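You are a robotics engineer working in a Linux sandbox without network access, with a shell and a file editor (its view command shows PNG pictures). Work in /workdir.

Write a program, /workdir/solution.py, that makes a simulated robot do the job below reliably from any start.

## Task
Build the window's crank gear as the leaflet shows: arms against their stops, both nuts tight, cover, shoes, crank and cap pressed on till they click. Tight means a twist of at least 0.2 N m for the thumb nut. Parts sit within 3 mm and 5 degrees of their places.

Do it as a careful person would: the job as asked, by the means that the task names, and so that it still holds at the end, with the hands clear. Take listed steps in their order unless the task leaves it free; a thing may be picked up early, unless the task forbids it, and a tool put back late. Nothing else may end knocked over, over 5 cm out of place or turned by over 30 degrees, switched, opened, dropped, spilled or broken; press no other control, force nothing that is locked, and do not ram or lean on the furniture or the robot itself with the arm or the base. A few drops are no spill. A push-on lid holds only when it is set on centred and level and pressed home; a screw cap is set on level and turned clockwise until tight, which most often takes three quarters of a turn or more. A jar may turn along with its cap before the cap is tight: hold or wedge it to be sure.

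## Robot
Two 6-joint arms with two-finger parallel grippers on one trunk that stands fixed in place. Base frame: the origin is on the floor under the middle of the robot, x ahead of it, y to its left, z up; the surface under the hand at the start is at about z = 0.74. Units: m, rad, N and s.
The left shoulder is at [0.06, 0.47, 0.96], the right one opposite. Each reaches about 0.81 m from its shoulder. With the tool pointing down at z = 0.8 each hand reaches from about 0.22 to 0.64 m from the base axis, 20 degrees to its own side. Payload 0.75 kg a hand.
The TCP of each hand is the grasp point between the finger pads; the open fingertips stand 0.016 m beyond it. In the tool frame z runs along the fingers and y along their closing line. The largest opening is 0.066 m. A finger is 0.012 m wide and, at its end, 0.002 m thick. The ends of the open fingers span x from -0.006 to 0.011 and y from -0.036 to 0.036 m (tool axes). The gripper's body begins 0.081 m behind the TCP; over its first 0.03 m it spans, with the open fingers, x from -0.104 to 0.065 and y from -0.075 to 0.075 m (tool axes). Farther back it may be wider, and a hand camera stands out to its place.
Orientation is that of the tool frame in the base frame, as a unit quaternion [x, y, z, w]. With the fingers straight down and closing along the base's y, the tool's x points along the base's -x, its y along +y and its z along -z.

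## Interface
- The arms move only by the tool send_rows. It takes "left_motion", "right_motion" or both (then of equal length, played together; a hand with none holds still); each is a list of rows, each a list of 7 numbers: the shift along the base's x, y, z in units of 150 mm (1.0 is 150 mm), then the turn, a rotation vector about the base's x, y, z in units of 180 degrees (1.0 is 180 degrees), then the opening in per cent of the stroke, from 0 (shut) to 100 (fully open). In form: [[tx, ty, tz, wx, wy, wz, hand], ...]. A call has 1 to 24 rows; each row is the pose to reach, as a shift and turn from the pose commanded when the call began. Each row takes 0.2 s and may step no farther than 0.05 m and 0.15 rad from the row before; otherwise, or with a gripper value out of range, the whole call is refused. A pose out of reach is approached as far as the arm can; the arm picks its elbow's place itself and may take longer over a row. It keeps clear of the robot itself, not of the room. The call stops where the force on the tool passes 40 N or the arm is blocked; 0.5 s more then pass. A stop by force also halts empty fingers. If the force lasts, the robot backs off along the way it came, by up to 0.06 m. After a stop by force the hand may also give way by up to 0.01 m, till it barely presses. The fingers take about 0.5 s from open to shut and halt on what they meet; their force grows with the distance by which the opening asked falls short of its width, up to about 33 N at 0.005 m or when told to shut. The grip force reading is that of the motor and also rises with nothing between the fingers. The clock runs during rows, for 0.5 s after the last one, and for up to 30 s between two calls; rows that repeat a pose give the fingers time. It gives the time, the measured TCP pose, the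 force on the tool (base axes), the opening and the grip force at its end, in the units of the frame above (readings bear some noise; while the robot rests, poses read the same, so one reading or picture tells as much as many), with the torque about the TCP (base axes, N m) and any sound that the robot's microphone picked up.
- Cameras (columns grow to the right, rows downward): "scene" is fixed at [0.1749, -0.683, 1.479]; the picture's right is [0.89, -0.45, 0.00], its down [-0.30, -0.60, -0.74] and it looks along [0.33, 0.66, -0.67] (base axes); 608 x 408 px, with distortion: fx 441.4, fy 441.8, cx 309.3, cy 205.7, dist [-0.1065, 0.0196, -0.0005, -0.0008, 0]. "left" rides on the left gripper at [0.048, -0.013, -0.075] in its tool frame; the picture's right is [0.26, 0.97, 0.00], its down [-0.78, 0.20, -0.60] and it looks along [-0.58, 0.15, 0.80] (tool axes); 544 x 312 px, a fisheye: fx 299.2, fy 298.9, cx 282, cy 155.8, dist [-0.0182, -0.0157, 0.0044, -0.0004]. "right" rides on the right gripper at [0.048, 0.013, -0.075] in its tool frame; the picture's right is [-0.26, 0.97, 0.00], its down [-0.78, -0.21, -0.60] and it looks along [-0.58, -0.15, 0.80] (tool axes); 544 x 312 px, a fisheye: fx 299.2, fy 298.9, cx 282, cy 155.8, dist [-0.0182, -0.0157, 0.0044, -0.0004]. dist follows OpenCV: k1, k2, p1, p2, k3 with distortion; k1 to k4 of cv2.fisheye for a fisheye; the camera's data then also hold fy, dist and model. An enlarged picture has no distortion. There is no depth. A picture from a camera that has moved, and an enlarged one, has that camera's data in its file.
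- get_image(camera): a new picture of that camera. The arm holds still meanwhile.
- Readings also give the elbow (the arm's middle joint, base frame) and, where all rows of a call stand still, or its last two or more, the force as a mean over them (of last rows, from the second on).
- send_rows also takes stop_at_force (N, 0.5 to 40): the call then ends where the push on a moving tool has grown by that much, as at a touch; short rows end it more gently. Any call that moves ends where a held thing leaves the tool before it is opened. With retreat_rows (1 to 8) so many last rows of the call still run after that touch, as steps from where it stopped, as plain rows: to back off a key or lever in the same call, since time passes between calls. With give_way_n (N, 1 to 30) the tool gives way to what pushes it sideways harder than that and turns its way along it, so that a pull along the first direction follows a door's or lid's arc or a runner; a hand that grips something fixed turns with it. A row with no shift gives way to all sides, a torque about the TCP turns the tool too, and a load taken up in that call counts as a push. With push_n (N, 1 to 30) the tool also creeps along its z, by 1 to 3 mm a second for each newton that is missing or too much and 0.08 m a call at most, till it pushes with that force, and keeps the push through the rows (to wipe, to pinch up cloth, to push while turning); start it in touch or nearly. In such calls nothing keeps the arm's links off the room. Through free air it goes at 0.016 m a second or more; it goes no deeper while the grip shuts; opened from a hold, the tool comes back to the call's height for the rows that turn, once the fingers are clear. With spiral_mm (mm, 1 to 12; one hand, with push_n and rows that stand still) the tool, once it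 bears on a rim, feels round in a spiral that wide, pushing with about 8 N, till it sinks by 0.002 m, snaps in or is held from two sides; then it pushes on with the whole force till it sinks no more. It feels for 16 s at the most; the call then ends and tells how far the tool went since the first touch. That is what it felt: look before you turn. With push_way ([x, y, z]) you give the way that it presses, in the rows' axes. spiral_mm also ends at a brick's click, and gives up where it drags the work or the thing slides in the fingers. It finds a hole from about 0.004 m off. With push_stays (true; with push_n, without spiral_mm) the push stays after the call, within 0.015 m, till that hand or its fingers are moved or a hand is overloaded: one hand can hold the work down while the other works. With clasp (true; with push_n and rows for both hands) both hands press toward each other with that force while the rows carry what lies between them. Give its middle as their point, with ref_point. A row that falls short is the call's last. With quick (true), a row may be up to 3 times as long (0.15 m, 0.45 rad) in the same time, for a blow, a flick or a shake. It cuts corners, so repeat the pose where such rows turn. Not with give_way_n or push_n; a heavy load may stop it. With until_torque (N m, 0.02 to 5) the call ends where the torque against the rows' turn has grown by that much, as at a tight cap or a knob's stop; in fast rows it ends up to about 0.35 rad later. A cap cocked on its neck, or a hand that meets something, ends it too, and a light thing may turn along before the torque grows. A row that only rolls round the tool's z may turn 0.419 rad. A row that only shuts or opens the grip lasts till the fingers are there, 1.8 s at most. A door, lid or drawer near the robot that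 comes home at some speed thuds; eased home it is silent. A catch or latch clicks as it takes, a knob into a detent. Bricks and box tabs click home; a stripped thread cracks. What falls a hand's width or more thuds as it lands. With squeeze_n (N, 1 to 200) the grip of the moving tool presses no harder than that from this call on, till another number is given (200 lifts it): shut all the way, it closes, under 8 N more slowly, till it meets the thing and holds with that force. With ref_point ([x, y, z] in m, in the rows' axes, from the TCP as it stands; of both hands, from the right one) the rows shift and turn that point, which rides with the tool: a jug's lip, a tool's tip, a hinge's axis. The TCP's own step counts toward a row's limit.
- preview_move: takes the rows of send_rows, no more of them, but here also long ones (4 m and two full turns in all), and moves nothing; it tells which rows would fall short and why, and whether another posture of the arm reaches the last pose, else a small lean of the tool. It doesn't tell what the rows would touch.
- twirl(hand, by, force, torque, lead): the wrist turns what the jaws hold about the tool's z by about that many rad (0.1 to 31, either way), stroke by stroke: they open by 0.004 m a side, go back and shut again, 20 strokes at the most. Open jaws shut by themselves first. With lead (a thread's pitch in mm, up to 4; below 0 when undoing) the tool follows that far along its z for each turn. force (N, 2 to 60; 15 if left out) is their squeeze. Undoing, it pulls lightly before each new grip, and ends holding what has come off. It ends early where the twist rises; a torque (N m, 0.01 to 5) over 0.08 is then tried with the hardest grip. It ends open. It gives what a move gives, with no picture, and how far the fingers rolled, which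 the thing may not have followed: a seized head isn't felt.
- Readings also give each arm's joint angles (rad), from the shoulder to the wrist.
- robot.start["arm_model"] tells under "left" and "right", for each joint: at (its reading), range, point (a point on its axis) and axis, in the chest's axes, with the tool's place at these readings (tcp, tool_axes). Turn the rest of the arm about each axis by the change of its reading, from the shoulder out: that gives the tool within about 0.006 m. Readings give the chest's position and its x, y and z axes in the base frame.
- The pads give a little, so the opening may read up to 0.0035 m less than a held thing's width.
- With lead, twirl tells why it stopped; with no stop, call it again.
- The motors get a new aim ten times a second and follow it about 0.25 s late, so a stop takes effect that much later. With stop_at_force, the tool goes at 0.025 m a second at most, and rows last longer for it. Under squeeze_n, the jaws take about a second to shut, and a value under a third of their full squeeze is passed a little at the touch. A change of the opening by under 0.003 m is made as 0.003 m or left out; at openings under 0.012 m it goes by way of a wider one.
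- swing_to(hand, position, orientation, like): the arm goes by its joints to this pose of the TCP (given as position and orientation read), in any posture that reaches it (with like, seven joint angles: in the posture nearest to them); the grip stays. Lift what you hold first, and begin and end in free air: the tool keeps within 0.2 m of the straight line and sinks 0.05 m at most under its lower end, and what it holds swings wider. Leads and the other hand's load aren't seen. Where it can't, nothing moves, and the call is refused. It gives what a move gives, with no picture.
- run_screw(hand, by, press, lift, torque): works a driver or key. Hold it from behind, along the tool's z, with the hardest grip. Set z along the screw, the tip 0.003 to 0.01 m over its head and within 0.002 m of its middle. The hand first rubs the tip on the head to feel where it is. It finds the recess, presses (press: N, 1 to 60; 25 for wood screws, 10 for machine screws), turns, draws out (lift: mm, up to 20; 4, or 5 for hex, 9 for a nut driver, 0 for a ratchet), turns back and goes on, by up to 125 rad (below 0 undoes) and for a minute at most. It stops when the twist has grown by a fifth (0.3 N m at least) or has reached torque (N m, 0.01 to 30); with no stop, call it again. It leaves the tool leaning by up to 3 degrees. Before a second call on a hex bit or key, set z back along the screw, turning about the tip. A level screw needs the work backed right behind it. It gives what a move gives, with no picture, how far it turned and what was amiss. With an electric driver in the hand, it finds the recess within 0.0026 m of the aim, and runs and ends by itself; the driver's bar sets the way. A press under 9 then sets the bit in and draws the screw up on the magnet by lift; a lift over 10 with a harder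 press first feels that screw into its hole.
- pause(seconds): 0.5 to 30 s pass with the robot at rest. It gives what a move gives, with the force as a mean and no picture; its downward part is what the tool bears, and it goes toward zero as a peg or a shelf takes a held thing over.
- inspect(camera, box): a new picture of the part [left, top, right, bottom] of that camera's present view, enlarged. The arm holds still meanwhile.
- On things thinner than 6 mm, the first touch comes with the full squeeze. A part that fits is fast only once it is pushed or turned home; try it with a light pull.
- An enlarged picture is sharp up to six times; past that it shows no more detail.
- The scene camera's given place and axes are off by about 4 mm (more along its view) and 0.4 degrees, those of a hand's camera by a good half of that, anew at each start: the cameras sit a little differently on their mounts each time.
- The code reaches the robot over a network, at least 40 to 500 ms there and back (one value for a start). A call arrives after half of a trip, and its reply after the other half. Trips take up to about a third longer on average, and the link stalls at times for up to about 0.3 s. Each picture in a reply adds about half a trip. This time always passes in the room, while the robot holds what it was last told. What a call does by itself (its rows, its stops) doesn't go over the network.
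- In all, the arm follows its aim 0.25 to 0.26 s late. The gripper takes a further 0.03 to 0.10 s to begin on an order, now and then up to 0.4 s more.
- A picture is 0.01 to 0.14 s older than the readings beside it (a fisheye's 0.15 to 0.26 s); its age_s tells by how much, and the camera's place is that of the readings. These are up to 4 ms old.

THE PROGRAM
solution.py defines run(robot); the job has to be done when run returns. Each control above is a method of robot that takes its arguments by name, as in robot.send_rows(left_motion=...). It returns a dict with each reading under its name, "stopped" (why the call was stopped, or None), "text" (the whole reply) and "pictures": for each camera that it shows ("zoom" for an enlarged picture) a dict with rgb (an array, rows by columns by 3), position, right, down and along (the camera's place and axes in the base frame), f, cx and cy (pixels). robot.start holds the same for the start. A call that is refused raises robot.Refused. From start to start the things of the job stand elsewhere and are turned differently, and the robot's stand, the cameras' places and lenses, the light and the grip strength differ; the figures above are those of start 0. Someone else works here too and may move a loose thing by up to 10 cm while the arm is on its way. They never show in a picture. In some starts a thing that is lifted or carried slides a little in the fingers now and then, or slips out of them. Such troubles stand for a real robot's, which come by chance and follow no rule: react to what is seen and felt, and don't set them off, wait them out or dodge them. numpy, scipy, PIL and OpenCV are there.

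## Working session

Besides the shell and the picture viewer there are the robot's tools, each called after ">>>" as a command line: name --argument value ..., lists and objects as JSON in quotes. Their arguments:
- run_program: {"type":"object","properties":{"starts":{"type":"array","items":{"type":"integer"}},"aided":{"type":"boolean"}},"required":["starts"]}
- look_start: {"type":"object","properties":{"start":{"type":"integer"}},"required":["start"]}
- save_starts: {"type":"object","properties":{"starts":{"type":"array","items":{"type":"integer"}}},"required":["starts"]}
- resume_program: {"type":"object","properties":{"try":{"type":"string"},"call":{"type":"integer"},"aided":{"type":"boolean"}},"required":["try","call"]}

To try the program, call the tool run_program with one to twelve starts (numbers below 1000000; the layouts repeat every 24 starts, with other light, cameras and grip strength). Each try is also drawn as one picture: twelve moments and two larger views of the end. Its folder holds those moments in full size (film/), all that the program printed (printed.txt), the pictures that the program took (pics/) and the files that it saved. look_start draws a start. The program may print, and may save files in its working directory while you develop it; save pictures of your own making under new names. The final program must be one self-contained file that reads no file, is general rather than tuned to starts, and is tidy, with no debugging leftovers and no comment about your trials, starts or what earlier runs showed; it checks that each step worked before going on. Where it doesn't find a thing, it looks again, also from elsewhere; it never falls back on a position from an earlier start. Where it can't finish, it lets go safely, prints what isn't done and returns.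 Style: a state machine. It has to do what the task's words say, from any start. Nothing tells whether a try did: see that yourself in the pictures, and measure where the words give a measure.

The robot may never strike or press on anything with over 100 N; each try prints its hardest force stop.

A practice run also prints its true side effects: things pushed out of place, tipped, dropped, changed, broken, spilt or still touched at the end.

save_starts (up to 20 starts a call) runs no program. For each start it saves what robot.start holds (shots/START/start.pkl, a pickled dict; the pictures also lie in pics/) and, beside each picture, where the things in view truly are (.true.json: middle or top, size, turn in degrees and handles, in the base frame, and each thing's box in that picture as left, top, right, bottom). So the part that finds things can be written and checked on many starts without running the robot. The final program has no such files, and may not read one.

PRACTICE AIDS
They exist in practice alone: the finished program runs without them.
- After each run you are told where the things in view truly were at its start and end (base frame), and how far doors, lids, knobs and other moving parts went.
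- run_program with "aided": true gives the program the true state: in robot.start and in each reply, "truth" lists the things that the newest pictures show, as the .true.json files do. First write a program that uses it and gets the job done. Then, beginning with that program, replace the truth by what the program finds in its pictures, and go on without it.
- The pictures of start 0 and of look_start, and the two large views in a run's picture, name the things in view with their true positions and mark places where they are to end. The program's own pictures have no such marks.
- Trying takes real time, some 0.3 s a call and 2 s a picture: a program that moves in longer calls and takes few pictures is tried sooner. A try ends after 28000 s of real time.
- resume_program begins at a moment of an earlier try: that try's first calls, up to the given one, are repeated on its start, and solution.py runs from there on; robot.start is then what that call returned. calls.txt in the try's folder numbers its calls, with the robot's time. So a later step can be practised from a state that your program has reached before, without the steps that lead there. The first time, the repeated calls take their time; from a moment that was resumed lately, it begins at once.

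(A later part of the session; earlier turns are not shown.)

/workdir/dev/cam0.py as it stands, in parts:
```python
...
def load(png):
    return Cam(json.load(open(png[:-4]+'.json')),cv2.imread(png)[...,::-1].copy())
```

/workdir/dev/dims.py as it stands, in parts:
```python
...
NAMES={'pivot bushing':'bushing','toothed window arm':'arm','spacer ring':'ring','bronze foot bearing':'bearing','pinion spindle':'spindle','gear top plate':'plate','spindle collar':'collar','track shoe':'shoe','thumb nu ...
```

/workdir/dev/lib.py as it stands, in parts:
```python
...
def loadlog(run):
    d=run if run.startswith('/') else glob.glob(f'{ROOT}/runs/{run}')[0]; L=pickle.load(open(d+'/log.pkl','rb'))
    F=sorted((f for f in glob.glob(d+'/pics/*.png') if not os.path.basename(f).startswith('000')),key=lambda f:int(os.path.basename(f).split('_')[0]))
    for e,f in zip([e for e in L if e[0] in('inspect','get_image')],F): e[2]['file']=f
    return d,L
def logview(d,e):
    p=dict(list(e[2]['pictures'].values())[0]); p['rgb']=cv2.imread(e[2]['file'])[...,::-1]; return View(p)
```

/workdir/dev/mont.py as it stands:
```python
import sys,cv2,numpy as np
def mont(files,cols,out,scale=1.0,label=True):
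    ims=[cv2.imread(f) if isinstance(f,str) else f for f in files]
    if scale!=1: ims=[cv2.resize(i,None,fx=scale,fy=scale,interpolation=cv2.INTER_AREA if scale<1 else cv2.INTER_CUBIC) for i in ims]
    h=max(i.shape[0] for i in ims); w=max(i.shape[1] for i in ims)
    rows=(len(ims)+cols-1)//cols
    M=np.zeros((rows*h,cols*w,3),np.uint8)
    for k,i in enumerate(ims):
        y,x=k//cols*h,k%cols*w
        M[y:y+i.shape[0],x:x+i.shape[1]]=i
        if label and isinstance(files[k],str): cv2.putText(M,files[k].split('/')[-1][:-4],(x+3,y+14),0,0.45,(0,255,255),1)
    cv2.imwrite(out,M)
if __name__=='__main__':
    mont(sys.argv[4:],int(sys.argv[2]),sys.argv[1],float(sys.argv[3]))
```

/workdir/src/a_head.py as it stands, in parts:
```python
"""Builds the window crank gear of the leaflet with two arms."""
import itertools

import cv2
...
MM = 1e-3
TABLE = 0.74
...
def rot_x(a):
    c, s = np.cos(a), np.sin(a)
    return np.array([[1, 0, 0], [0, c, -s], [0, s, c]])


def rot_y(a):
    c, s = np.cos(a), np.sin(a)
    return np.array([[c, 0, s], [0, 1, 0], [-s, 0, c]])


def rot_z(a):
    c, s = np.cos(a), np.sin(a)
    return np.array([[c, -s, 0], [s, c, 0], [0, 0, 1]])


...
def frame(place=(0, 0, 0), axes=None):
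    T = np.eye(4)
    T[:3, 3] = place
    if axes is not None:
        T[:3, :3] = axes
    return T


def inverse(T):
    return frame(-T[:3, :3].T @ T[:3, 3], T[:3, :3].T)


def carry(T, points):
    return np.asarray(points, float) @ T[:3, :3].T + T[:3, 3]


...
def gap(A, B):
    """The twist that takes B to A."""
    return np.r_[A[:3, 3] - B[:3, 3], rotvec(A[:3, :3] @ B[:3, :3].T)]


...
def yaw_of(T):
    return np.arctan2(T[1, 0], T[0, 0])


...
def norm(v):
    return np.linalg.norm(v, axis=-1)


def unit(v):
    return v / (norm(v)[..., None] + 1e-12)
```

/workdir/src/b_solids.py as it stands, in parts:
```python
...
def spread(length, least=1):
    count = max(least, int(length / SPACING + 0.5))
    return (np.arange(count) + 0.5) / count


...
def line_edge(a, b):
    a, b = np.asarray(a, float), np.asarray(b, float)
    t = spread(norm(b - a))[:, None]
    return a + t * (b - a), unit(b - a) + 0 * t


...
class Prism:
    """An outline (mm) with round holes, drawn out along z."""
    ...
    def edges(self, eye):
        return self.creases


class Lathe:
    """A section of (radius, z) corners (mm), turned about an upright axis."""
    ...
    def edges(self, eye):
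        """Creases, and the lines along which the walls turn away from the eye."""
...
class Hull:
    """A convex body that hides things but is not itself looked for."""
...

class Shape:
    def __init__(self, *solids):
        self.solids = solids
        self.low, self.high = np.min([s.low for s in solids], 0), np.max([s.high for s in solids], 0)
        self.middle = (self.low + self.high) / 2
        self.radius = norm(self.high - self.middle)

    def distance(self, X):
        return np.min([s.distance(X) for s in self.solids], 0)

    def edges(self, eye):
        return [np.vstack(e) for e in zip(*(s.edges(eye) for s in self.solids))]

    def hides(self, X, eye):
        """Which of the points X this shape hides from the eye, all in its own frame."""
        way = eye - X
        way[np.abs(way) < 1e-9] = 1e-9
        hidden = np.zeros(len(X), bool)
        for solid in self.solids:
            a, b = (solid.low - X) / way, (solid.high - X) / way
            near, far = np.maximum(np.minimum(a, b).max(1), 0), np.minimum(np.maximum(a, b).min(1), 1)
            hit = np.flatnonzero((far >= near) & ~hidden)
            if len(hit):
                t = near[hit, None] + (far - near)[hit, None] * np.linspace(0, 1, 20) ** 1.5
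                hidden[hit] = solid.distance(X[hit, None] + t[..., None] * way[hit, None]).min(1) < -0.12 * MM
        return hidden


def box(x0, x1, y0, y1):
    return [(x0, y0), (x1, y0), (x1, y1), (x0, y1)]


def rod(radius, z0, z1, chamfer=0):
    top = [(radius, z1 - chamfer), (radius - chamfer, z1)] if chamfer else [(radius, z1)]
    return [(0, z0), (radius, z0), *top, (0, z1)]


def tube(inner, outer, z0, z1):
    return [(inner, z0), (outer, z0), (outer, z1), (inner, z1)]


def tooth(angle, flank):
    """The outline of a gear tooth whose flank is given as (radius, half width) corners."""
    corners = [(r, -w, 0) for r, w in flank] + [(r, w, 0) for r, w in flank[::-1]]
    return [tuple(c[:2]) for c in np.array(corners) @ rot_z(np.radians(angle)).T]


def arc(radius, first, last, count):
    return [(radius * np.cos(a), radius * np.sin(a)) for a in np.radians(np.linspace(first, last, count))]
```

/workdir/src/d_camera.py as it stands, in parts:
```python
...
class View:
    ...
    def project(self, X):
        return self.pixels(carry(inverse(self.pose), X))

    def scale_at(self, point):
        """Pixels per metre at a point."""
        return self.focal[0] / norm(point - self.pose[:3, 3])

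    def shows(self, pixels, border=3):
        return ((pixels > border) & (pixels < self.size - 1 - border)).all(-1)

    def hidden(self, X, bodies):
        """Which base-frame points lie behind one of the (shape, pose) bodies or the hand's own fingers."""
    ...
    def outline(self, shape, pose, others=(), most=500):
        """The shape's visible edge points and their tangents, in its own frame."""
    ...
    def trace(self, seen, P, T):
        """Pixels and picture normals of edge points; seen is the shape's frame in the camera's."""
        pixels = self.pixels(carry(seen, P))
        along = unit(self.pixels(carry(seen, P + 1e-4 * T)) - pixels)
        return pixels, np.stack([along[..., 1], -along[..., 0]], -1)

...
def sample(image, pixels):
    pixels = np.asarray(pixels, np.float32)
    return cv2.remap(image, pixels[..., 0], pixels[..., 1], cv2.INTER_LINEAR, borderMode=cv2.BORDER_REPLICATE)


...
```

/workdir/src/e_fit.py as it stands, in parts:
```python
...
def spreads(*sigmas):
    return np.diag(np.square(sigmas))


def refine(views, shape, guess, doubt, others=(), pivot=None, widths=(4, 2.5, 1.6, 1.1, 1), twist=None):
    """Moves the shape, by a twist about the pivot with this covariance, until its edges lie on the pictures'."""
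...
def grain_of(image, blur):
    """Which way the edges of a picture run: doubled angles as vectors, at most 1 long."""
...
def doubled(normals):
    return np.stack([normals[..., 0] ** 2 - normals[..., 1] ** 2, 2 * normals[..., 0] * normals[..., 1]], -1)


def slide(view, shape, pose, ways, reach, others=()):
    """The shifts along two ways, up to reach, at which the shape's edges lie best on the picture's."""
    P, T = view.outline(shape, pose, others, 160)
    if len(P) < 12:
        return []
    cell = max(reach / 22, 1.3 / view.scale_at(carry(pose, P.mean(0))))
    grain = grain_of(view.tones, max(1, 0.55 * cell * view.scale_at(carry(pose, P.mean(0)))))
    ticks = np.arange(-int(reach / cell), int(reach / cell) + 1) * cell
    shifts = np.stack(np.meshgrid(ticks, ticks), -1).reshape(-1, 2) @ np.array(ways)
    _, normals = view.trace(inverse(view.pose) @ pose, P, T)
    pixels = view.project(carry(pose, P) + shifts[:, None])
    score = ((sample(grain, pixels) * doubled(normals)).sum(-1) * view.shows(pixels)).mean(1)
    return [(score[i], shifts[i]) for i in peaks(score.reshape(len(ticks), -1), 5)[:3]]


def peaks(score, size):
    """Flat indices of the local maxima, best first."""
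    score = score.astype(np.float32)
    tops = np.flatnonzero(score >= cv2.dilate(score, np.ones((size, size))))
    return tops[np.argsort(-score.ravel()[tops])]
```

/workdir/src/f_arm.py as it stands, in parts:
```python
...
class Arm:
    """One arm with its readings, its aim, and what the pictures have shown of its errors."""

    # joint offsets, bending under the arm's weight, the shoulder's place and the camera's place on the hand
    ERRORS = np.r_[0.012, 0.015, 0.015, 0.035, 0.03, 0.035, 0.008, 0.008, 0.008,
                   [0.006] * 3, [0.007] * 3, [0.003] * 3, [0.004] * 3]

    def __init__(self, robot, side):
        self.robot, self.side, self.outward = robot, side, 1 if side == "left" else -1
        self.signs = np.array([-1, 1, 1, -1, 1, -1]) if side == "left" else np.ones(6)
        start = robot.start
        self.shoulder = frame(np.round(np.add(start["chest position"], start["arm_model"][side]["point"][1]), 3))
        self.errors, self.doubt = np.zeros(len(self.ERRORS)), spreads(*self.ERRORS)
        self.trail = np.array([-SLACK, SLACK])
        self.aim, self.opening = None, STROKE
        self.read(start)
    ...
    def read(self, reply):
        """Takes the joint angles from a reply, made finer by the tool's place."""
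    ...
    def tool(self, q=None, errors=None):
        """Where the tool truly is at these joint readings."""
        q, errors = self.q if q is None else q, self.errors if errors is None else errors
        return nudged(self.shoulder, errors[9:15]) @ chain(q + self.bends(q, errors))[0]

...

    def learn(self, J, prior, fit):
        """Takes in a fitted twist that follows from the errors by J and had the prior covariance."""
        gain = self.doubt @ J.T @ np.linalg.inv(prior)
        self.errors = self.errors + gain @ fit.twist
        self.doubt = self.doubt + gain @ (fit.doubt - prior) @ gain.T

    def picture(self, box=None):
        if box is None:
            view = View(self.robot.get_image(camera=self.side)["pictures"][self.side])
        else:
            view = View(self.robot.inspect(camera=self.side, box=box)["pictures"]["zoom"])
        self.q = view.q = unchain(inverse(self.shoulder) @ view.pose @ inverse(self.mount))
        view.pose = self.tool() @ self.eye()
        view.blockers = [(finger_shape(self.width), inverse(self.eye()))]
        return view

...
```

```bash
cd /workdir && cat > src/c_shapes.py <<'E'


# ---------------------------------------------------------------- the kit (mm, each thing's foot at z = 0)

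PIVOT, POST, BORE, STOP = (24.4, 14), (66, -24), (-20.85, -22.8), (122, 2.2)
PLATE_TOP = 22


def jig_shape():
    solids = [Prism(box(-150, 150, -49.1, 50.7), 0, 12),
              Prism(box(-81.8, 81.8, -42, 43.8), 12, PLATE_TOP, [(*BORE, 8.7)])]
    for s in (1, -1):
        solids += [Lathe(rod(3.95, PLATE_TOP, 45.5, 0.8), s * PIVOT[0], PIVOT[1]),
                   Lathe(rod(7.95, PLATE_TOP, 41.2), s * POST[0], POST[1]),
                   Lathe(rod(3.9, 41.2, 58, 0.8), s * POST[0], POST[1]),
                   Prism(box(*sorted([s * 118.1, s * 147.9]), -5.9, 35.7), 12, 23.5),
                   Lathe(rod(2.9, 23.5, 32.9, 0.6), s * STOP[0], STOP[1]),
                   Lathe(rod(4.05, 12, 12.8), s * 125.1, -29.5)]
    return Shape(*solids)


def arm_shape():
    teeth = [tooth(185.65 + 22.5 * k, [(20.14, 2.1), (24, 1.85), (26.45, 0.66)]) for k in range(-5, 5)]
    edge = [(17, 10.1), (114.4, 7), (117.9, 5.5), (119.4, 2)]
    return Shape(Prism(sum(teeth, []) + arc(20.25, 290, 420, 14), 0, 8, [(0, 0, 8.1)]),
                 Prism(edge + [(x, -y) for x, y in edge[::-1]], 0, 4),
                 Prism(box(19.5, 84.5, -3.8, 3.8), 4, 9.5), Lathe(rod(2.85, 4, 13, 0.6), 110, 0))


def spindle_shape():
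    teeth = [tooth(45 * k, [(8.1, 1.8), (12, 1.8), (14.5, 0.7)]) for k in range(8)]
    return Shape(Lathe(rod(4, 0, 11.5)), Prism(sum(teeth, []), 11.5, 19.5), Lathe(rod(4.95, 19.5, 72, 1)))


def plate_shape():
    holes = [(s * x, y, 4.65) for x, y in (PIVOT, POST) for s in (1, -1)] + [(*BORE, 8.35)]
    return Shape(Prism(box(-84.2, 84.2, -41.2, 23.1), 0, 4, holes), Prism(box(2.5, 39.5, -21.9, -15.5), 4, 17))


def crank_shape():
    return Shape(Lathe(rod(12, 0, 15)), Lathe(rod(4, 15, 21, 0.7)),
                 Prism([(9, -6.8), (68, -5.7), (68, 5.7), (9, 6.8)], 0, 7),
                 Lathe([(0, 7), (4, 7), (7.8, 22), (7.2, 26), (5, 29), (0, 30)], 60, 0))


def on_side(way):
    """The crank lying on its hub's rim and its knob."""
    return frame([0, 0, 12 * MM], rot_y(0.06) @ rot_x(way * np.radians(85)))


class Kind:
    """A sort of part. It looks the same again after a turn by its period (0: after any turn)."""

    def __init__(self, name, shape, colour, count=1, period=0.0, rests=()):
        self.name, self.shape, self.colour, self.count, self.period = name, shape, np.array(colour), count, period
        self.rests = [frame(), *rests]


WHOLE = 2 * np.pi
JIG = Kind("jig", jig_shape(), (150, 130, 110), period=WHOLE)
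BEARING = Kind("bearing", Shape(Lathe(tube(4.6, 7.73, 0, 12))), (120, 70, 40))
BUSHING = Kind("bushing", Shape(Lathe([(4.4, 0), (10.4, 0), (10.4, 1.5), (7.3, 1.5), (7.3, 17.5), (4.4, 17.5)])),
               (170, 170, 155), 2)
LEVER = Kind("toothed arm", arm_shape(), (100, 100, 100), 2, WHOLE)
RING = Kind("spacer ring", Shape(Lathe(tube(8, 12.6, 0, 8))), (25, 25, 25), 2)
SPINDLE = Kind("spindle", spindle_shape(), (80, 80, 80), period=WHOLE / 8)
PLATE = Kind("top plate", plate_shape(), (110, 110, 110), period=WHOLE)
NUT = Kind("thumb nut", Shape(Lathe([(4.3, 0), (7, 0), (7, 4), (12.2, 4), (12.2, 14), (4.3, 14)])), (130, 100, 20), 2)
COLLAR = Kind("collar", Shape(Lathe([(5.4, 0), (7.7, 0), (7.7, 4), (11.3, 4), (11.3, 14), (5.4, 14)])), (150, 50, 45))
SHOE = Kind("shoe", Shape(Lathe(rod(8.9, 0, 13, 1))), (40, 80, 140), 2)
COVER = Kind("cover", Shape(Prism(box(-84, 84, -40.9, 18.1), 0, 24, [(*BORE, 6.3)])), (140, 140, 135), period=WHOLE)
CRANK = Kind("crank", crank_shape(), (150, 150, 145), period=WHOLE, rests=[on_side(1), on_side(-1)])
CAP = Kind("cap", Shape(Lathe([(0, 0), (10.9, 0), (10.9, 8), (7, 11.7), (0, 12.5)])), (55, 55, 62))
KINDS = [COVER, PLATE, LEVER, CRANK, SPINDLE, NUT, COLLAR, RING, CAP, BUSHING, SHOE, BEARING]


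def finger_shape(opening):
    """Both fingers and their carriage in the tool's frame."""
    corners = np.array([(-1.6, 0, 16.5), (6.2, 0, 16.5), (-1.6, 2.5, 16.5), (6.2, 2.5, 16.5), (-28, 0, -56), (33, 0, -56),
                        (-25, 22, -42), (30, 22, -42), (-30, 22, -76), (33, 22, -76)]) * MM
    return Shape(*(Hull((corners + [0, opening / 2, 0]) * [1, s, 1]) for s in (1, -1)))
E
python - <<'E'
import re
p='/workdir/src/b_solids.py'; s=open(p).read()
s=s.replace('''        self.radius = norm(self.high - self.middle)

    def distance(self, X):
        return np.min([s.distance(X) for s in self.solids], 0)
''','''        self.radius = norm(self.high - self.middle)

    def distance(self, X):
        return np.min([s.distance(X) for s in self.solids], 0)

    @functools.cached_property
    def cloud(self):
        """Points that fill the shape."""
        ticks = [a + (b - a) * spread((b - a) * 0.8, 2) for a, b in zip(self.low, self.high)]
        grid = np.stack(np.meshgrid(*ticks), -1).reshape(-1, 3)
        return grid[self.distance(grid) < 0]
''')
s+='''

def thinned(points, most):
    return points[np.linspace(0, len(points) - 1, min(most, len(points))).astype(int)]
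'''
open(p,'w').write(s)
p='/workdir/src/a_head.py'; s=open(p).read()
s=s.replace("import itertools\n","import functools\nimport itertools\n"); open(p,'w').write(s)
E
cat > src/g_survey.py <<'E'


# ---------------------------------------------------------------- finding things on the table

BENCH = np.array([[0.2, -0.48], [0.8, 0.5]])


class Part:
    """A thing of the kit and where it was last seen; seat is set once it has been fitted."""

    def __init__(self, kind, pose, merit=0.0):
        self.kind, self.pose, self.merit, self.seat = kind, pose, merit, None

    @property
    def body(self):
        return self.kind.shape, self.pose

    @property
    def middle(self):
        return carry(self.pose, self.kind.shape.middle)

    def overlaps(self, other):
        small, large = sorted((self, other), key=lambda part: part.kind.shape.radius)
        points = carry(inverse(large.pose) @ small.pose, thinned(small.kind.shape.cloud, 300))
        return (large.kind.shape.distance(points) < 1.5 * MM).mean() > 0.12


def level_doubt(shift, height, tilt, turn):
    return spreads(shift, shift, height, tilt, tilt, turn)


def colour_of(views, part):
    """The part's middle colour in the views that show it."""
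    points = carry(part.pose, thinned(part.kind.shape.cloud, 400))
    found = []
    for view in views:
        pixels = view.project(points)
        found.append(sample(view.tones, pixels[None])[0][view.shows(pixels) & ~view.hidden(points, ())])
    found = np.vstack(found)
    return np.median(found, 0) if len(found) else np.zeros(3)


def colour_misfit(colour, wanted, light):
    """How unlike two colours are, in units of what light and shade can do; light is the colour of white."""
    ratio = np.log(colour / light + 0.06) - np.log(wanted / 200 + 0.06)
    return np.hypot(norm(ratio - ratio.mean()) / 0.22, ratio.mean() / 0.4)


class Plan:
    """The table top as seen from straight above, put together from views that share one eye."""

    CELL = 1 * MM

    def __init__(self, views, region):
        self.views, self.low, self.eye = views, region[0], views[0].pose[:3, 3]
        x, y = (np.arange(a, b, self.CELL) for a, b in region.T)
        ground = np.stack([*np.meshgrid(x, y), np.full((len(y), len(x)), TABLE)], -1)
        image, inside = np.zeros(ground.shape, np.float32), np.zeros(ground.shape[:2])
        for view in views:
            pixels = view.project(ground)
            depth = np.minimum(pixels, view.size - 1 - pixels).min(-1)
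            better = depth > inside
            image[better], inside[better] = sample(view.tones, pixels)[better], depth[better]
        shown = cv2.erode((inside > 0).astype(np.float32), np.ones((7, 7)))[..., None]
        self.grain = {1: grain_of(image, 1.0) * shown, 2: cv2.pyrDown(grain_of(image, 1.6) * shown)}

    def stencil(self, shape, pose, cell):
        """The shape's edges as they would show in the plan, and the pixel of its origin."""
        eye = carry(inverse(pose), self.eye)
        P, T = shape.edges(eye)
        keep = thinned(np.arange(len(P)), 700)
        keep = keep[~shape.hides(P[keep], eye)]
        a, b = (self.eye[:2] + (X - self.eye)[:, :2] * (self.eye[2] - TABLE) / (self.eye[2] - X[:, 2:])
                for X in (carry(pose, P[keep]), carry(pose, P[keep] + 1e-4 * T[keep])))
        spots = np.round((a - pose[:2, 3]) / cell).astype(int)
        corner = np.minimum(spots.min(0), 0)
        stencil = np.zeros((*(np.maximum(spots.max(0), 0) - corner + 1)[::-1], 2), np.float32)
        stencil[tuple((spots - corner).T[::-1])] = -doubled(unit(b - a))
        return stencil / norm(stencil).sum(), -corner

    def candidates(self, kind, most):
        """The places where the edges of this kind lie best on the plan's."""
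        shape, found = kind.shape, []
        step = 2 if shape.radius > 0.04 else 1
        grain, cell = self.grain[step], step * self.CELL
        yaws = np.arange(0, kind.period, min(0.26, 0.008 / shape.radius)) if kind.period else [0]
        size = np.array(grain.shape[1::-1])
        cuts = [np.linspace(0, n, 1 + int(np.ceil(n / 170))).astype(int) for n in size]
        padded = np.pad(grain, ((200, 200), (200, 200), (0, 0)))
        for (x0, x1), (y0, y1) in itertools.product(*(list(zip(c, c[1:])) for c in cuts)):
            centre = np.r_[self.low + cell * np.array([x0 + x1, y0 + y1]) / 2, TABLE]
            for rest, yaw in itertools.product(kind.rests, yaws):
                turned = frame(axes=rot_z(yaw)) @ rest
                stencil, (u, v) = self.stencil(shape, frame(centre) @ turned, cell)
                h, w = stencil.shape[:2]
                window = padded[200 + y0 - v:199 + y1 - v + h, 200 + x0 - u:199 + x1 - u + w]
                score = cv2.matchTemplate(window, stencil, cv2.TM_CCORR)
                for i in peaks(score, 9)[:2 if kind.period else 8]:
                    place = self.low + cell * np.array([x0 + i % (x1 - x0), y0 + i // (x1 - x0)])
                    found.append(Part(kind, frame([*place, TABLE]) @ turned, score.flat[i]))
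        return distinct(found, most)


def distinct(parts, most):
    """The best of these parts, leaving out those that lie as a better one does."""
    kept = []
    for part in sorted(parts, key=lambda p: -p.merit):
        if not any(norm(part.middle - k.middle) < 0.008 and (part.pose[:3, :3] * k.pose[:3, :3]).sum() > 2.7 for k in kept):
            kept.append(part)
            if len(kept) == most:
                break
    return kept


def recognise(plan, kind, light, known=()):
    """The likeliest parts of a kind in the plan, best first."""
    found = []
    for part in plan.candidates(kind, 8 if kind.period else 40):
        views = [v for v in plan.views if v.shows(v.project(part.middle), -0.5 * kind.shape.radius * v.scale_at(part.middle))]
        if views and not any(part.overlaps(k) for k in known):
            part.misfit = colour_misfit(colour_of(views, part), kind.colour, light)
            if part.misfit < 4:
                fit = refine(views, kind.shape, part.pose, level_doubt(0.004, 0.0003, 0.003, 0.08 if kind.period else 1e-4))
                part.pose, part.coarse, part.fine = fit.pose, part.merit, fit.score
                part.merit = (part.merit + fit.score) / 2 - 0.03 * part.misfit ** 2
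                found.append(part)
    return distinct(found, 6)
E
cat > dev/t_survey.py <<'E'
from lib import *
from dims import NAMES
N2={'bushing':BUSHING,'arm':LEVER,'ring':RING,'bearing':BEARING,'spindle':SPINDLE,'plate':PLATE,'collar':COLLAR,'shoe':SHOE,'nut':NUT,'cover':COVER,'crank':CRANK}
def truth(k):
    return [(N2[NAMES[t['name']]],t) for t in json.load(open(f'/workdir/shots/{k}/pics/000_scene.true.json'))['things'] if t['name'] in NAMES]
def tiles(k):
    d,L=loadlog(f'010_start{k}'); return [logview(d,e) for e in L if e[0]=='inspect' and e[1]['camera']=='scene']
if __name__=='__main__':
  for k in map(int,sys.argv[1:]):
    t0=time.time(); V=tiles(k); plan=Plan(V,BENCH); T=truth(k); out={}
    for kind in [JIG]+KINDS:
        t1=time.time(); F=recognise(plan,kind,np.array([200.,200,200])); out[kind.name]=[(p.pose,p.coarse,p.fine,p.misfit,colour_of(V,p)) for p in F]
        s=''
        for p in F[:kind.count+2]:
            d=min([norm(p.middle[:2]-t['centre'][:2]) for q,t in T if q is kind]+[9])
            s+=f' [{"%.0f"%(d*1e3) if d<.02 else "X"} c{p.coarse:.2f} f{p.fine:.2f} m{p.misfit:.1f}]'
        print(k,kind.name,f'{time.time()-t1:.1f}s',s,colour_of(V,F[0]).round() if F else '')
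    pickle.dump(out,open(f'/tmp/sv{k}.pkl','wb'))
E
cd dev && time python t_survey.py 0
```

```text
0 jig 7.3s  [X c0.56 f0.81 m0.8] [X c0.39 f0.44 m0.8] [X c0.26 f0.26 m0.9] [112. 112. 106.]
0 cover 2.3s  [8 c0.77 f0.84 m0.5] [8 c0.68 f0.80 m0.5] [X c0.59 f0.58 m0.5] [173. 176. 173.]
0 top plate 2.4s  [12 c0.64 f0.79 m0.3] [12 c0.53 f0.48 m0.3] [X c0.43 f0.52 m0.7] [124. 127. 127.]
0 toothed arm 2.0s  [7 c0.57 f0.84 m0.3] [7 c0.62 f0.80 m0.9] [X c0.37 f0.46 m0.7] [X c0.37 f0.45 m0.8] [111. 113. 114.]
0 crank 3.0s  [10 c0.47 f0.61 m1.0] [X c0.51 f0.47 m0.3] [X c0.50 f0.43 m0.3] [121. 126. 122.]
0 spindle 0.3s  [8 c0.37 f0.71 m1.1] [8 c0.31 f0.72 m0.9] [15 c0.30 f0.40 m0.9] [54. 53. 46.]
0 thumb nut 0.2s  [9 c0.86 f0.77 m1.1] [8 c0.86 f0.73 m1.0] [X c0.86 f0.69 m3.8] [16 c0.35 f0.38 m1.2] [102.  77.  22.]
0 collar 0.3s  [11 c0.85 f0.70 m0.9] [X c0.80 f0.49 m3.0] [X c0.80 f0.46 m3.0] [111.  41.  34.]
0 spacer ring 0.5s  [6 c0.81 f0.76 m1.0] [8 c0.74 f0.74 m1.2] [X c0.41 f0.38 m1.3] [X c0.32 f0.34 m1.4] [43. 43. 43.]
0 cap 0.5s  [X c0.65 f0.46 m0.6] [X c0.62 f0.49 m0.6] [X c0.57 f0.47 m1.3] [46. 47. 46.]
0 bushing 0.5s  [10 c0.83 f0.81 m1.1] [8 c0.88 f0.77 m1.2] [X c0.51 f0.36 m0.3] [X c0.51 f0.27 m0.5] [111. 110.  98.]
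0 shoe 0.4s  [7 c0.87 f0.84 m1.0] [6 c0.88 f0.78 m0.7] [X c0.59 f0.59 m3.0] [X c0.57 f0.55 m3.0] [ 59.  95. 139.]
0 bearing 0.4s  [10 c0.90 f0.81 m1.8] [X c0.84 f0.79 m2.7] [X c0.75 f0.79 m2.7] [47. 28. 13.]
real	0m21.196s
user	0m21.034s
sys	0m0.134s
```

```bash
cd /workdir/dev && (python t_survey.py 1 2 3 4 5 > /tmp/s1.txt & python t_survey.py 6 7 8 9 10 11 > /tmp/s2.txt; wait); cat > t_sv2.py <<'E'
from t_survey import *
R={k:pickle.load(open(f'/tmp/sv{k}.pkl','rb')) for k in range(12) if os.path.exists(f'/tmp/sv{k}.pkl')}
for kind in [JIG]+KINDS:
    print(kind.name); 
    good=[];bad=[];cols=[];miss=[]
    for k in R:
        T=[t for q,t in truth(k) if q is kind]; F=R[k][kind.name]
        hit=set()
        for i,(pose,c,f,m,col) in enumerate(F):
            mid=carry(pose,kind.shape.middle); d=[norm(mid[:2]-t['centre'][:2]) for t in T]
            ok=(min(d)<.02 if T else i==0)
            if ok and (not T or np.argmin(d) not in hit): good.append((k,i,c,f,m)); cols.append(col); hit.add(np.argmin(d) if T else 0)
            elif not ok: bad.append((k,i,c,f,m))
        if len(hit)<kind.count: miss.append((k,len(T)))
    g=np.array(good); b=np.array(bad); 
    print('  good c',g[:,2].min().round(2),np.median(g[:,2]).round(2),'f',g[:,3].min().round(2),np.median(g[:,3]).round(2),'m',g[:,4].max().round(1),'ranks>',[(int(a),int(i)) for a,i in g[:,:2] if i>=kind.count],'miss',miss,'col',np.median(cols,0).round(),np.min(cols,0).round(),np.max(cols,0).round())
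    me=(b[:,2]+b[:,3])/2-.03*b[:,4]**2; print('  merit good min',((g[:,2]+g[:,3])/2-.03*g[:,4]**2).min().round(2),'bad max',np.sort(me)[-3:])
E
python t_sv2.py; cat /tmp/s1.txt /tmp/s2.txt | grep -E " (cap|crank) "
```

```text
jig
  good c 0.5 0.57 f 0.75 0.79 m 1.2 ranks> [] miss [] col [113. 115. 108.] [99. 99. 96.] [166. 168. 171.]
  merit good min 0.61 bad max [0.45 0.46 0.47]
cover
  good c 0.77 0.81 f 0.81 0.85 m 1.0 ranks> [] miss [] col [176. 182. 175.] [170. 174. 167.] [212. 216. 216.]
  merit good min 0.8 bad max [0.63 0.67 0.7 ]
top plate
  good c 0.64 0.73 f 0.78 0.85 m 1.4 ranks> [] miss [] col [136. 138. 139.] [115. 118. 114.] [201. 200. 204.]
  merit good min 0.71 bad max [0.48 0.49 0.53]
toothed arm
  good c 0.35 0.53 f 0.77 0.84 m 2.1 ranks> [] miss [(9, 2)] col [130. 132. 129.] [76. 77. 76.] [235. 249. 253.]
  merit good min 0.55 bad max [0.42 0.43 0.43]
crank
  good c 0.47 0.52 f 0.61 0.68 m 1.5 ranks> [] miss [(3, 1)] col [135. 140. 135.] [80. 85. 79.] [181. 195. 193.]
  merit good min 0.51 bad max [0.5  0.5  0.52]
spindle
  good c 0.26 0.37 f 0.29 0.73 m 1.3 ranks> [(9, 4)] miss [(2, 1), (3, 1), (6, 1)] col [53. 54. 47.] [41. 46. 42.] [71. 81. 72.]
  merit good min 0.28 bad max [0.36 0.43 0.44]
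thumb nut
  good c 0.82 0.86 f 0.68 0.77 m 3.4 ranks> [] miss [] col [111.  84.  24.] [78. 60. 18.] [252. 232. 112.]
  merit good min 0.48 bad max [0.38 0.38 0.38]
collar
  good c 0.67 0.87 f 0.5 0.71 m 1.8 ranks> [] miss [] col [122.  46.  37.] [101.  37.  29.] [171.  91.  86.]
  merit good min 0.58 bad max [0.4  0.42 0.43]
spacer ring
  good c 0.29 0.79 f 0.54 0.78 m 2.1 ranks> [(3, 2)] miss [] col [46. 47. 45.] [28. 29. 26.] [70. 74. 76.]
  merit good min 0.37 bad max [0.4  0.42 0.48]
cap
  good c 0.62 0.65 f 0.43 0.48 m 2.1 ranks> [] miss [] col [46. 50. 46.] [39. 40. 35.] [147. 140. 124.]
  merit good min 0.53 bad max [0.62 0.63 0.64]
bushing
  good c 0.74 0.83 f 0.77 0.8 m 2.1 ranks> [] miss [] col [106. 105.  92.] [71. 67. 55.] [192. 182. 163.]
  merit good min 0.68 bad max [0.56 0.57 0.62]
shoe
  good c 0.83 0.88 f 0.69 0.8 m 1.7 ranks> [] miss [] col [ 59.  97. 143.] [ 42.  71. 103.] [ 77. 117. 166.]
  merit good min 0.74 bad max [0.46 0.46 0.48]
bearing
  good c 0.82 0.88 f 0.81 0.83 m 2.4 ranks> [] miss [] col [56. 32. 13.] [47. 26.  7.] [208. 135.  82.]
  merit good min 0.65 bad max [0.6  0.62 0.64]
1 crank 2.8s  [15 c0.53 f0.69 m0.2] [X c0.46 f0.57 m1.0] [X c0.51 f0.51 m1.5] [162. 165. 155.]
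1 cap 0.5s  [X c0.66 f0.44 m0.8] [X c0.62 f0.46 m0.7] [X c0.52 f0.51 m1.0] [58. 57. 50.]
2 crank 3.1s  [6 c0.53 f0.68 m0.3] [X c0.48 f0.50 m0.4] [X c0.47 f0.50 m0.3] [149. 154. 149.]
2 cap 0.5s  [X c0.68 f0.43 m0.7] [X c0.61 f0.47 m0.5] [X c0.52 f0.46 m1.1] [45. 45. 43.]
3 crank 2.9s  [X c0.48 f0.53 m0.2] [X c0.52 f0.47 m0.5] [X c0.46 f0.58 m1.2] [148. 153. 155.]
3 cap 0.5s  [X c0.62 f0.50 m0.6] [X c0.45 f0.52 m1.2] [X c0.40 f0.49 m0.6] [46. 50. 48.]
4 crank 3.2s  [5 c0.64 f0.66 m0.4] [X c0.53 f0.47 m1.0] [X c0.51 f0.47 m1.1] [179. 177. 169.]
4 cap 0.4s  [X c0.84 f0.71 m2.1] [X c0.86 f0.68 m2.1] [X c0.68 f0.67 m1.2] [147. 140. 124.]
5 crank 2.9s  [12 c0.51 f0.73 m0.9] [X c0.51 f0.51 m0.6] [X c0.47 f0.53 m0.1] [95. 95. 89.]
5 cap 0.4s  [X c0.63 f0.48 m0.7] [X c0.64 f0.47 m0.6] [X c0.46 f0.52 m1.1] [46. 49. 45.]
6 crank 2.6s  [6 c0.51 f0.72 m1.5] [X c0.49 f0.55 m0.3] [X c0.48 f0.52 m1.5] [80. 85. 79.]
6 cap 0.4s  [X c0.64 f0.48 m0.6] [X c0.65 f0.47 m1.2] [X c0.54 f0.51 m1.0] [44. 46. 45.]
7 crank 2.6s  [6 c0.70 f0.63 m0.4] [X c0.48 f0.44 m0.4] [X c0.46 f0.44 m0.4] [165. 168. 162.]
7 cap 0.4s  [X c0.78 f0.53 m1.5] [X c0.62 f0.47 m0.9] [X c0.63 f0.47 m1.0] [111. 108.  95.]
8 crank 2.6s  [6 c0.58 f0.70 m0.5] [X c0.52 f0.45 m1.2] [X c0.52 f0.45 m1.2] [181. 195. 193.]
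8 cap 0.5s  [X c0.84 f0.61 m1.9] [X c0.67 f0.56 m0.5] [X c0.80 f0.59 m2.1] [129. 134. 123.]
9 crank 2.7s  [7 c0.48 f0.68 m0.3] [X c0.47 f0.44 m0.4] [X c0.47 f0.43 m0.3] [117. 122. 119.]
9 cap 0.4s  [X c0.63 f0.54 m1.0] [X c0.74 f0.58 m1.9] [X c0.65 f0.54 m1.7] [39. 40. 35.]
10 crank 3.1s  [14 c0.52 f0.66 m0.9] [X c0.50 f0.47 m0.5] [X c0.49 f0.45 m0.3] [116. 121. 118.]
10 cap 0.4s  [X c0.65 f0.46 m0.8] [X c0.63 f0.43 m0.7] [X c0.54 f0.45 m1.0] [53. 52. 46.]Traceback (most recent call last):
  File "/workdir/dev/t_survey.py", line 10, in <module>
    t0=time.time(); V=tiles(k); plan=Plan(V,BENCH); T=truth(k); out={}
                                     ~~~~^^^^^^^^^
  File "/workdir/src/g_survey.py", line 55, in __init__
    self.views, self.low, self.eye = views, region[0], views[0].pose[:3, 3]
                                                       ~~~~~^^^
IndexError: list index out of range
```

```bash
cd /workdir && cat dev/fingerfit.py | head -50; python - <<'E'
p='/workdir/src/e_fit.py'; s=open(p).read()
a=s.index("def slide("); b=s.index("def peaks(")
s=s[:a]+'''def hunt(view, shape, guess, doubt, others, pivot):
    """The twists about the pivot, out to three times the doubt, at which the shape's edges lie best on the picture's."""
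    P, T = view.outline(shape, guess, others, 120)
    if len(P) < 12:
        return []
    X, root = carry(guess, P) - pivot, np.linalg.cholesky(doubt)
    pixels, normals = view.trace(inverse(view.pose) @ guess, P, T)
    moves = np.array([(view.project(pivot + X + 1e-3 * (t[:3] + np.cross(t[3:], X))) - pixels).ravel() for t in root.T])
    ways, sizes, _ = np.linalg.svd(moves * 1e3 / np.sqrt(len(P)), full_matrices=False)
    cell = 2.5
    while np.prod(2 * (3 * sizes / cell).astype(int) + 1) > 25000:
        cell *= 1.1
    ticks = [np.arange(-int(3 * s / cell), int(3 * s / cell) + 1) * cell / s for s in np.maximum(sizes, 1e-6)]
    grid = np.stack(np.meshgrid(*ticks), -1).reshape(-1, 6)
    grid = grid[norm(grid) < 3.3]
    twists = grid @ (root @ ways).T
    pixels = view.project(pivot + twists[:, None, :3] + X @ Rotation.from_rotvec(-twists[:, 3:]).as_matrix())
    grain = sample(grain_of(view.tones, 0.5 * cell), pixels)
    score = ((grain * doubled(normals)).sum(-1) * view.shows(pixels)).mean(1) - 0.003 * norm(grid) ** 2
    best = []
    while len(best) < 4 and score.max() > 0:
        best.append(np.argmax(score))
        score[norm((grid - grid[best[-1]]) * sizes) < 2.1 * cell] = 0
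    return [(twists[i], cell) for i in best]


def locate(views, shape, guess, doubt, others=(), pivot=None):
    """The best fit of the shape to the views within the doubt about its guessed pose."""
    pivot = carry(guess, shape.middle) if pivot is None else pivot
    fits = [refine(views, shape, guess, doubt, others, pivot, [*(w for w in (9, 6, 4, 2.5) if w < 1.5 * cell), 1.6, 1.1, 1], twist)
            for twist, cell in hunt(views[-1], shape, guess, doubt, others, pivot) or [(None, 3)]]
    return max(fits, key=lambda f: f.score - 0.002 * f.twist @ np.linalg.solve(doubt, f.twist))


'''+s[b:]
open(p,'w').write(s)
E
```

```text
from lib import *
from scipy.optimize import least_squares
import kin0
I=[]
for s in range(11):
    d,L=loadlog(f'010_start{s}')
    for h in('left','right'):
        V=[]
        for i,e in enumerate(L):
            if e[0]=='get_image' and e[1]['camera']==h:
                pr=[x for x in L[:i] if x[0]=='send_rows'][-1][2]; v=logview(d,e); v.w=pr[h+'_gripper_width']; v.m=inverse(frame(*kin0.fk(h,kin0.qfine(h,pr))))@v.pose; V.append(v)
        I.append(dict(h=h,V=V[:6],x=np.zeros(6)))
M={h:np.mean([v.m for i in I if i['h']==h for v in i['V']],0) for h in('left','right')}
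for h in M: u,_,w=np.linalg.svd(M[h][:3,:3]); M[h][:3,:3]=u@w; print(M[h][:3,3]*1e3)
print([v.w for v in I[0]['V']])
p=np.array([-5.5,5.5,-.25,.7,0,1.,0])
def edges(p,w):
    P=[];T=[]
    for s in(1,-1):
        y=lambda z:s*(w*500*p[5]+p[3]+p[4]*(16-z)); x=lambda z:p[0]+p[2]*(16-z)+p[6]*((16-z)/50)**2
        z=np.linspace(14.5,-25,20); P+=[np.c_[x(z),y(z),z]]; T+=[np.tile(unit(np.array([p[2],0,-1])),(20,1))]
        t=np.linspace(.15,.85,6); P+=[np.c_[p[0]+(p[1]-p[0])*t,y(16)+0*t,16+0*t]]; T+=[np.tile([1.,0,0],(6,1))]
    return np.vstack(P)*1e-3,np.vstack(T)
def valid(i,v,P):
    cy=M[i['h']][1,3]; s=np.sign(P[:,1]); return (s*(P[:,1]-cy)>.002)
for width in(10,7,5,3,2,1.3,1,1):
    n=7+6*len(I); H=np.diag(np.r_[np.array([2,1e-2,.2,2,.03,.03,2])**-2.,np.tile(np.repeat([.0025,.004],3)**-2.,len(I))]); b=np.zeros(n); W=[];R=[]
    for k,i in enumerate(I):
        o=7+6*k; b[o:o+6]-=H[o:o+6,o:o+6]@i['x']
        for v in i['V']:
            if v.w<.02: continue
            def px(p,x): v.pose=nudged(M[i['h']],x); return v.project(edges(p,v.w)[0])
            P,T=edges(p,v.w); u=px(p,i['x']); _,nn=v.trace(inverse(v.pose),P,T); m=valid(i,v,P)&v.shows(u,5)
            J=np.array([((px(p+1e-5*e[:7],i['x']+1e-5*e[7:])-u)*nn).sum(1)/1e-5 for e in np.eye(13)]).T[m]
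            r,w=match_steps(*v.steps(u[m],nn[m],2.5*width),np.zeros(m.sum()),width); W+=list(w); R+=list(r[w>.4]); w=w/max(.6*width,1)**2
            idx=np.r_[0:7,o:o+6]; H[np.ix_(idx,idx)]+=J.T@(J*w[:,None]); b[idx]+=J.T@(r*w)
    x=np.linalg.solve(H,b); p=p+x[:7]
    for k,i in enumerate(I): i['x']=i['x']+x[7+6*k:13+6*k]
    print(width,np.mean(W),np.std(R),np.round(p,3).tolist())
for k,i in enumerate(I):
    if k in(0,1,9,14,15): print(k//2,i['h'],i['x']*1e3)
print(np.std([i['x'] for i in I],0)*1e3)
ims=[]
for v in I[0]['V'][:5]+I[5]['V'][:4]:
    i=I[0] if v in I[0]['V'] else I[5]; v.pose=nudged(M[i['h']],i['x']); im=cv2.resize((255*(v.rgb[...,::-1]/255.)**.7).astype(np.uint8),None,fx=2,fy=2)
    for u in v.project(edges(p,v.w)[0]): cv2.circle(im,tuple(int(round(a*2+.5)) for a in u),1,(0,0,255),-1)
    ims.append(cv2.resize(im,None,fx=.5,fy=.5,interpolation=cv2.INTER_AREA))
mont(ims,3,'/tmp/m.png')
```

```bash
cd /workdir && python - <<'E'
p='/workdir/src/b_solids.py'; s=open(p).read()
s=s.replace('''class Shape:
''','''class Wire:
    """Straight edges (mm) that hide nothing."""

    def __init__(self, lines):
        lines = np.array(lines, float) * MM
        self.low, self.high = lines.min((0, 1)), lines.max((0, 1))
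        self.creases = [np.vstack(e) for e in zip(*(line_edge(a, b) for a, b in lines))]

    def distance(self, X):
        return np.ones(X.shape[:-1])

    def edges(self, eye):
        return self.creases


class Shape:
''',1)
open(p,'w').write(s)
p='/workdir/src/c_shapes.py'; s=open(p).read()
s+='''

def finger_edges(opening):
    """The edges of the fingers' inner faces that the hand's camera sees against the table."""
    y = 496.5 * opening - 0.1
    return Shape(Wire([[(x0, s * (y + y0), z0), (x1, s * (y + y1), z1)] for s in (1, -1) for x0, y0, z0, x1, y1, z1
                       in [(-1.63, 0.15, 14.5, -15.93, 4.18, -25), (-0.1, 0, 16, 4.5, 0, 16)]]))
'''
open(p,'w').write(s)
p='/workdir/src/f_arm.py'; s=open(p).read()
a=s.index("    def learn("); b=s.index("    def picture(")
s=s[:a]+'''    def sight(self, view, shape, pose=None, others=()):
        """Learns the arm's errors from where a known shape shows: at a pose in the room, or else on the hand."""
        def seen(errors):
            anchor = self.tool(view.q) if pose is None else self.tool(view.q, errors)
            return gap(view.pose @ inverse(anchor @ self.eye(errors)) @ frame(pivot), frame(pivot))

        view.pose = self.tool(view.q) @ self.eye()
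        pivot = view.pose[:3, 3]
        J = np.array([seen(self.errors + 1e-6 * e) for e in np.eye(len(self.errors))]).T / 1e-6
        doubt = self.doubt if pose is None else self.doubt + spreads(*self.DRIFT)
        prior = J @ doubt @ J.T + (spreads(*[4e-4] * 6) if pose is None else spreads(*[1e-5] * 6))
        fit = locate([view], shape, self.tool(view.q) if pose is None else pose, prior, others, pivot)
        if fit.score > 0.55 and fit.count > 25:
            gain = doubt @ J.T @ np.linalg.inv(prior)
            self.errors = self.errors + gain @ fit.twist
            self.doubt = doubt + gain @ (fit.doubt - prior) @ gain.T
            view.pose = self.tool(view.q) @ self.eye()
            return fit
        return None

'''+s[b:]
s=s.replace('''[0.003] * 3, [0.004] * 3]
''','''[0.003] * 3, [0.004] * 3]
    DRIFT = np.r_[0.0004, 0.0005, 0.0005, 0.0012, 0.0012, 0.0012, [0] * 3, [0.0002] * 3, [0] * 9]
''')
open(p,'w').write(s)
E
cat > dev/t_cal.py <<'E'
from t_survey import *
import copy
class Stub:
    def __init__(s,k): s.start=pickle.load(open(f'/workdir/shots/{k}/start.pkl','rb'))
    def get_image(s,camera):
        p=dict(s.e[2]['pictures'][camera]); p['rgb']=cv2.imread(s.e[2]['file'])[...,::-1]; return dict(pictures={camera:p})
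def calibrated(k,verbose=False):
    d,L=loadlog(f'010_start{k}'); S=pickle.load(open(f'/tmp/sv{k}.pkl','rb')); W=S['jig'][0][0]
    W=frame([*W[:2,3],TABLE],rot_z(yaw_of(W))); R=Stub(k); R.start={**L[0][2],'pictures':{h:{**p,'rgb':np.zeros((312,544,3),np.uint8)} for h,p in L[0][2]['pictures'].items()}}; out={}
    for h in('left','right'):
        a=Arm(R,h); V=[]; s=''
        for i,e in enumerate(L):
            if e[0]=='get_image' and e[1]['camera']==h:
                a.read([x for x in L[:i] if x[0]=='send_rows'][-1][2]); R.e=e; v=a.picture(); V.append(v); t0=time.time()
                if len(V)<=2:
                    u=copy.copy(v); u.blockers=[]; f=a.sight(u,finger_edges(a.width)); s+=f' F{f.score:.2f}' if f else ' F--'
                    v.blockers=[(finger_shape(a.width),inverse(a.eye()))]
                if a.width<.06 or len(V)==1:
                    f=a.sight(v,JIG.shape,W); s+=f' [{f.score:.2f} {norm(f.twist[:3])*1e3:.1f}mm {norm(f.twist[3:])*1e3:.0f}mr]' if f else ' [--]'
        for v in V: v.pose=a.tool(v.q)@a.eye()
        if verbose: print(k,h,s,f'{time.time()-t0:.1f}s',a.errors[15:18]*1e3)
        out[h]=(a,V)
    return W,S,out
if __name__=='__main__':
    for k in map(int,sys.argv[1:]): calibrated(k,True)
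E
cd dev && time python t_cal.py 0 1 2 3 4 5 6 7 8 9 10
```

```text
0 left  F0.98 [0.76 10.2mm 38mr] F0.96 [0.74 0.8mm 3mr] [0.79 0.8mm 3mr] [0.83 0.7mm 3mr] [0.74 0.6mm 2mr] 0.0s [-0.87  0.   -1.12]
0 right  F0.98 [0.80 5.0mm 31mr] F0.98 [0.74 0.9mm 2mr] [0.77 1.1mm 4mr] [0.91 0.5mm 2mr] [0.80 0.4mm 0mr] 0.0s [-2.69 -1.79  3.3 ]
1 left  F0.98 [0.81 14.9mm 84mr] F0.95 [0.81 0.8mm 2mr] [0.80 0.7mm 5mr] [0.85 0.4mm 3mr] [0.83 0.4mm 0mr] 0.0s [-2.94 -1.36  2.46]
1 right  F0.95 [0.81 13.9mm 14mr] F0.95 [0.78 0.7mm 2mr] [0.79 1.4mm 5mr] [0.88 1.4mm 4mr] [0.80 0.6mm 2mr] 0.0s [ 1.24 -0.17 -0.54]
2 left  F0.92 [0.72 4.4mm 21mr] F0.96 [0.72 0.9mm 2mr] [0.78 1.0mm 4mr] [0.81 0.5mm 2mr] [0.72 0.5mm 1mr] 0.0s [ 0.81 -1.14 -4.4 ]
2 right  F0.97 [0.80 4.7mm 54mr] F0.96 [0.76 0.5mm 1mr] [0.76 0.8mm 3mr] [0.91 0.7mm 2mr] [0.81 0.5mm 2mr] 0.0s [-3.78 -2.5   1.58]
3 left  F0.96 [0.77 12.0mm 36mr] F0.98 [0.78 0.9mm 1mr] [0.79 0.6mm 2mr] [0.84 0.3mm 2mr] [0.78 0.2mm 1mr] 0.0s [-1.76 -0.85  2.75]
3 right  F0.98 [0.79 9.2mm 62mr] F0.96 [0.71 0.7mm 2mr] [0.75 0.6mm 3mr] [0.89 0.6mm 1mr] [0.77 0.3mm 1mr] 0.0s [-0.83  0.68 -1.81]
4 left  F0.97 [0.77 14.8mm 138mr] F0.97 [0.75 2.6mm 4mr] [0.84 0.2mm 5mr] [0.82 0.6mm 1mr] [0.74 0.3mm 1mr] 0.0s [-0.62  0.7   1.95]
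4 right  F0.97 [0.75 4.8mm 93mr] F0.95 [0.67 1.3mm 1mr] [0.72 0.7mm 4mr] [0.86 0.5mm 1mr] [0.77 0.3mm 1mr] 0.0s [ 1.12  1.79 -1.01]
5 left  F0.97 [0.77 10.7mm 58mr] F0.97 [0.78 0.8mm 5mr] [0.79 0.4mm 6mr] [0.82 1.1mm 4mr] [0.78 0.3mm 1mr] 0.0s [-0.02  1.61  0.63]
5 right  F0.98 [0.82 12.6mm 139mr] F0.87 [0.74 1.8mm 7mr] [0.80 0.6mm 5mr] [0.86 0.6mm 5mr] [0.82 0.5mm 2mr] 0.0s [1.19 2.38 2.98]
6 left  F0.98 [0.78 8.2mm 53mr] F0.97 [0.78 1.2mm 2mr] [0.78 0.5mm 4mr] [0.85 0.3mm 2mr] [0.79 0.4mm 2mr] 0.0s [ 0.07 -1.98  2.65]
6 right  F0.97 [0.72 7.7mm 59mr] F0.96 [0.66 3.8mm 14mr] [0.72 0.7mm 3mr] [0.87 0.5mm 2mr] [0.71 0.6mm 3mr] 0.0s [-2.1   1.07  2.29]
7 left  F0.98 [0.79 6.7mm 25mr] F0.95 [0.80 0.8mm 3mr] [0.82 0.4mm 2mr] [0.85 0.6mm 2mr] [0.79 0.2mm 1mr] 0.0s [-1.38  3.47  3.35]
7 right  F0.96 [0.79 6.6mm 69mr] F0.97 [0.71 1.0mm 4mr] [0.76 0.4mm 4mr] [0.87 0.1mm 2mr] [0.77 0.3mm 1mr] 0.0s [ 1.04 -0.28  0.54]
8 left  F0.97 [0.83 7.5mm 19mr] F0.97 [0.83 0.3mm 3mr] [0.85 0.5mm 2mr] [0.86 0.7mm 2mr] [0.83 0.7mm 1mr] 0.0s [-1.08  5.22  3.06]
8 right  F0.90 [0.75 13.7mm 69mr] F0.95 [0.70 2.2mm 4mr] [0.71 1.3mm 3mr] [0.89 1.5mm 3mr] [0.74 0.7mm 2mr] 0.0s [-0.42 -0.48  0.46]
9 left  F0.98 [0.79 9.8mm 58mr] F0.97 [0.80 0.8mm 5mr] [0.86 0.9mm 2mr] [0.85 0.8mm 2mr] [0.81 0.5mm 2mr] 0.0s [ 0.67 -2.18  0.35]
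9 right  F0.97 [0.74 3.9mm 76mr] F0.97 [0.67 0.9mm 4mr] [0.71 1.2mm 5mr] [0.86 0.5mm 2mr] [0.75 0.3mm 0mr] 0.0s [ 2.99 -0.16 -1.44]
10 left  F0.97 [0.76 11.4mm 18mr] F0.97 [0.75 1.6mm 4mr] [0.80 0.3mm 2mr] [0.82 0.6mm 2mr] [0.76 0.5mm 2mr] 0.0s [ 1.8  -0.29  0.74]
10 right  F0.94 [0.78 12.6mm 64mr] F0.97 [0.76 2.0mm 5mr] [0.78 1.1mm 5mr] [0.90 1.0mm 2mr] [0.79 0.1mm 1mr] 0.0s [ 1.3   4.41 -2.17]
real	0m26.042s
user	0m24.807s
sys	0m1.256s
```

```bash
cd /workdir; cd dev && cat > /tmp/o.py <<'E'
import sys; sys.path.insert(0,'/workdir/dev')
from t_survey import *
ims=[]
for k in (4,8,0,7):
    d,L=loadlog(f'010_start{k}'); W=pickle.load(open(f'/tmp/sv{k}.pkl','rb'))['jig'][0][0]
    v=[logview(d,e) for e in L if e[0]=='get_image'][0]; print(k,v.pose[:3,3],W[:3,3],np.degrees(yaw_of(W)))
    y,x=np.meshgrid(np.arange(.6,-.6,-.0016),np.arange(.36,-.36,-.0016))
    g=np.stack([x+W[0,3],y+W[1,3],0*x+TABLE],-1); im=sample(v.tones,v.project(g))*v.shows(v.project(g))[...,None]
    for t in tiles(k):
        m=t.shows(t.project(g)); im[m]=sample(t.tones,t.project(g))[m]
    im=np.ascontiguousarray((255*(im[...,::-1]/255)**.7).astype(np.uint8))
    for a in np.arange(-.5,.6,.1):
        u=int((.6-a)/.0016); cv2.line(im,(u,0),(u,6),(0,0,255)); cv2.putText(im,f'{a:.1f}',(u-10,18),0,.35,(0,0,255))
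    for a in np.arange(-.3,.35,.1):
        u=int((.36-a)/.0016); cv2.line(im,(0,u),(6,u),(0,0,255)); cv2.putText(im,f'{a:.1f}',(8,u+4),0,.35,(0,0,255))
    ims.append(im)
mont(ims,2,'/tmp/a.png')
E
python /tmp/o.py
```

```text
4 [ 0.22 -0.14  1.81] [ 0.54 -0.09  0.74] -89.69482747008357
8 [ 0.25 -0.15  1.78] [0.53 0.06 0.74] -90.10128658644406
0 [ 0.17 -0.68  1.48] [ 0.53 -0.03  0.74] -89.66461225642531
7 [0.23 0.69 1.53] [0.53 0.06 0.74] -89.94467134066122
```

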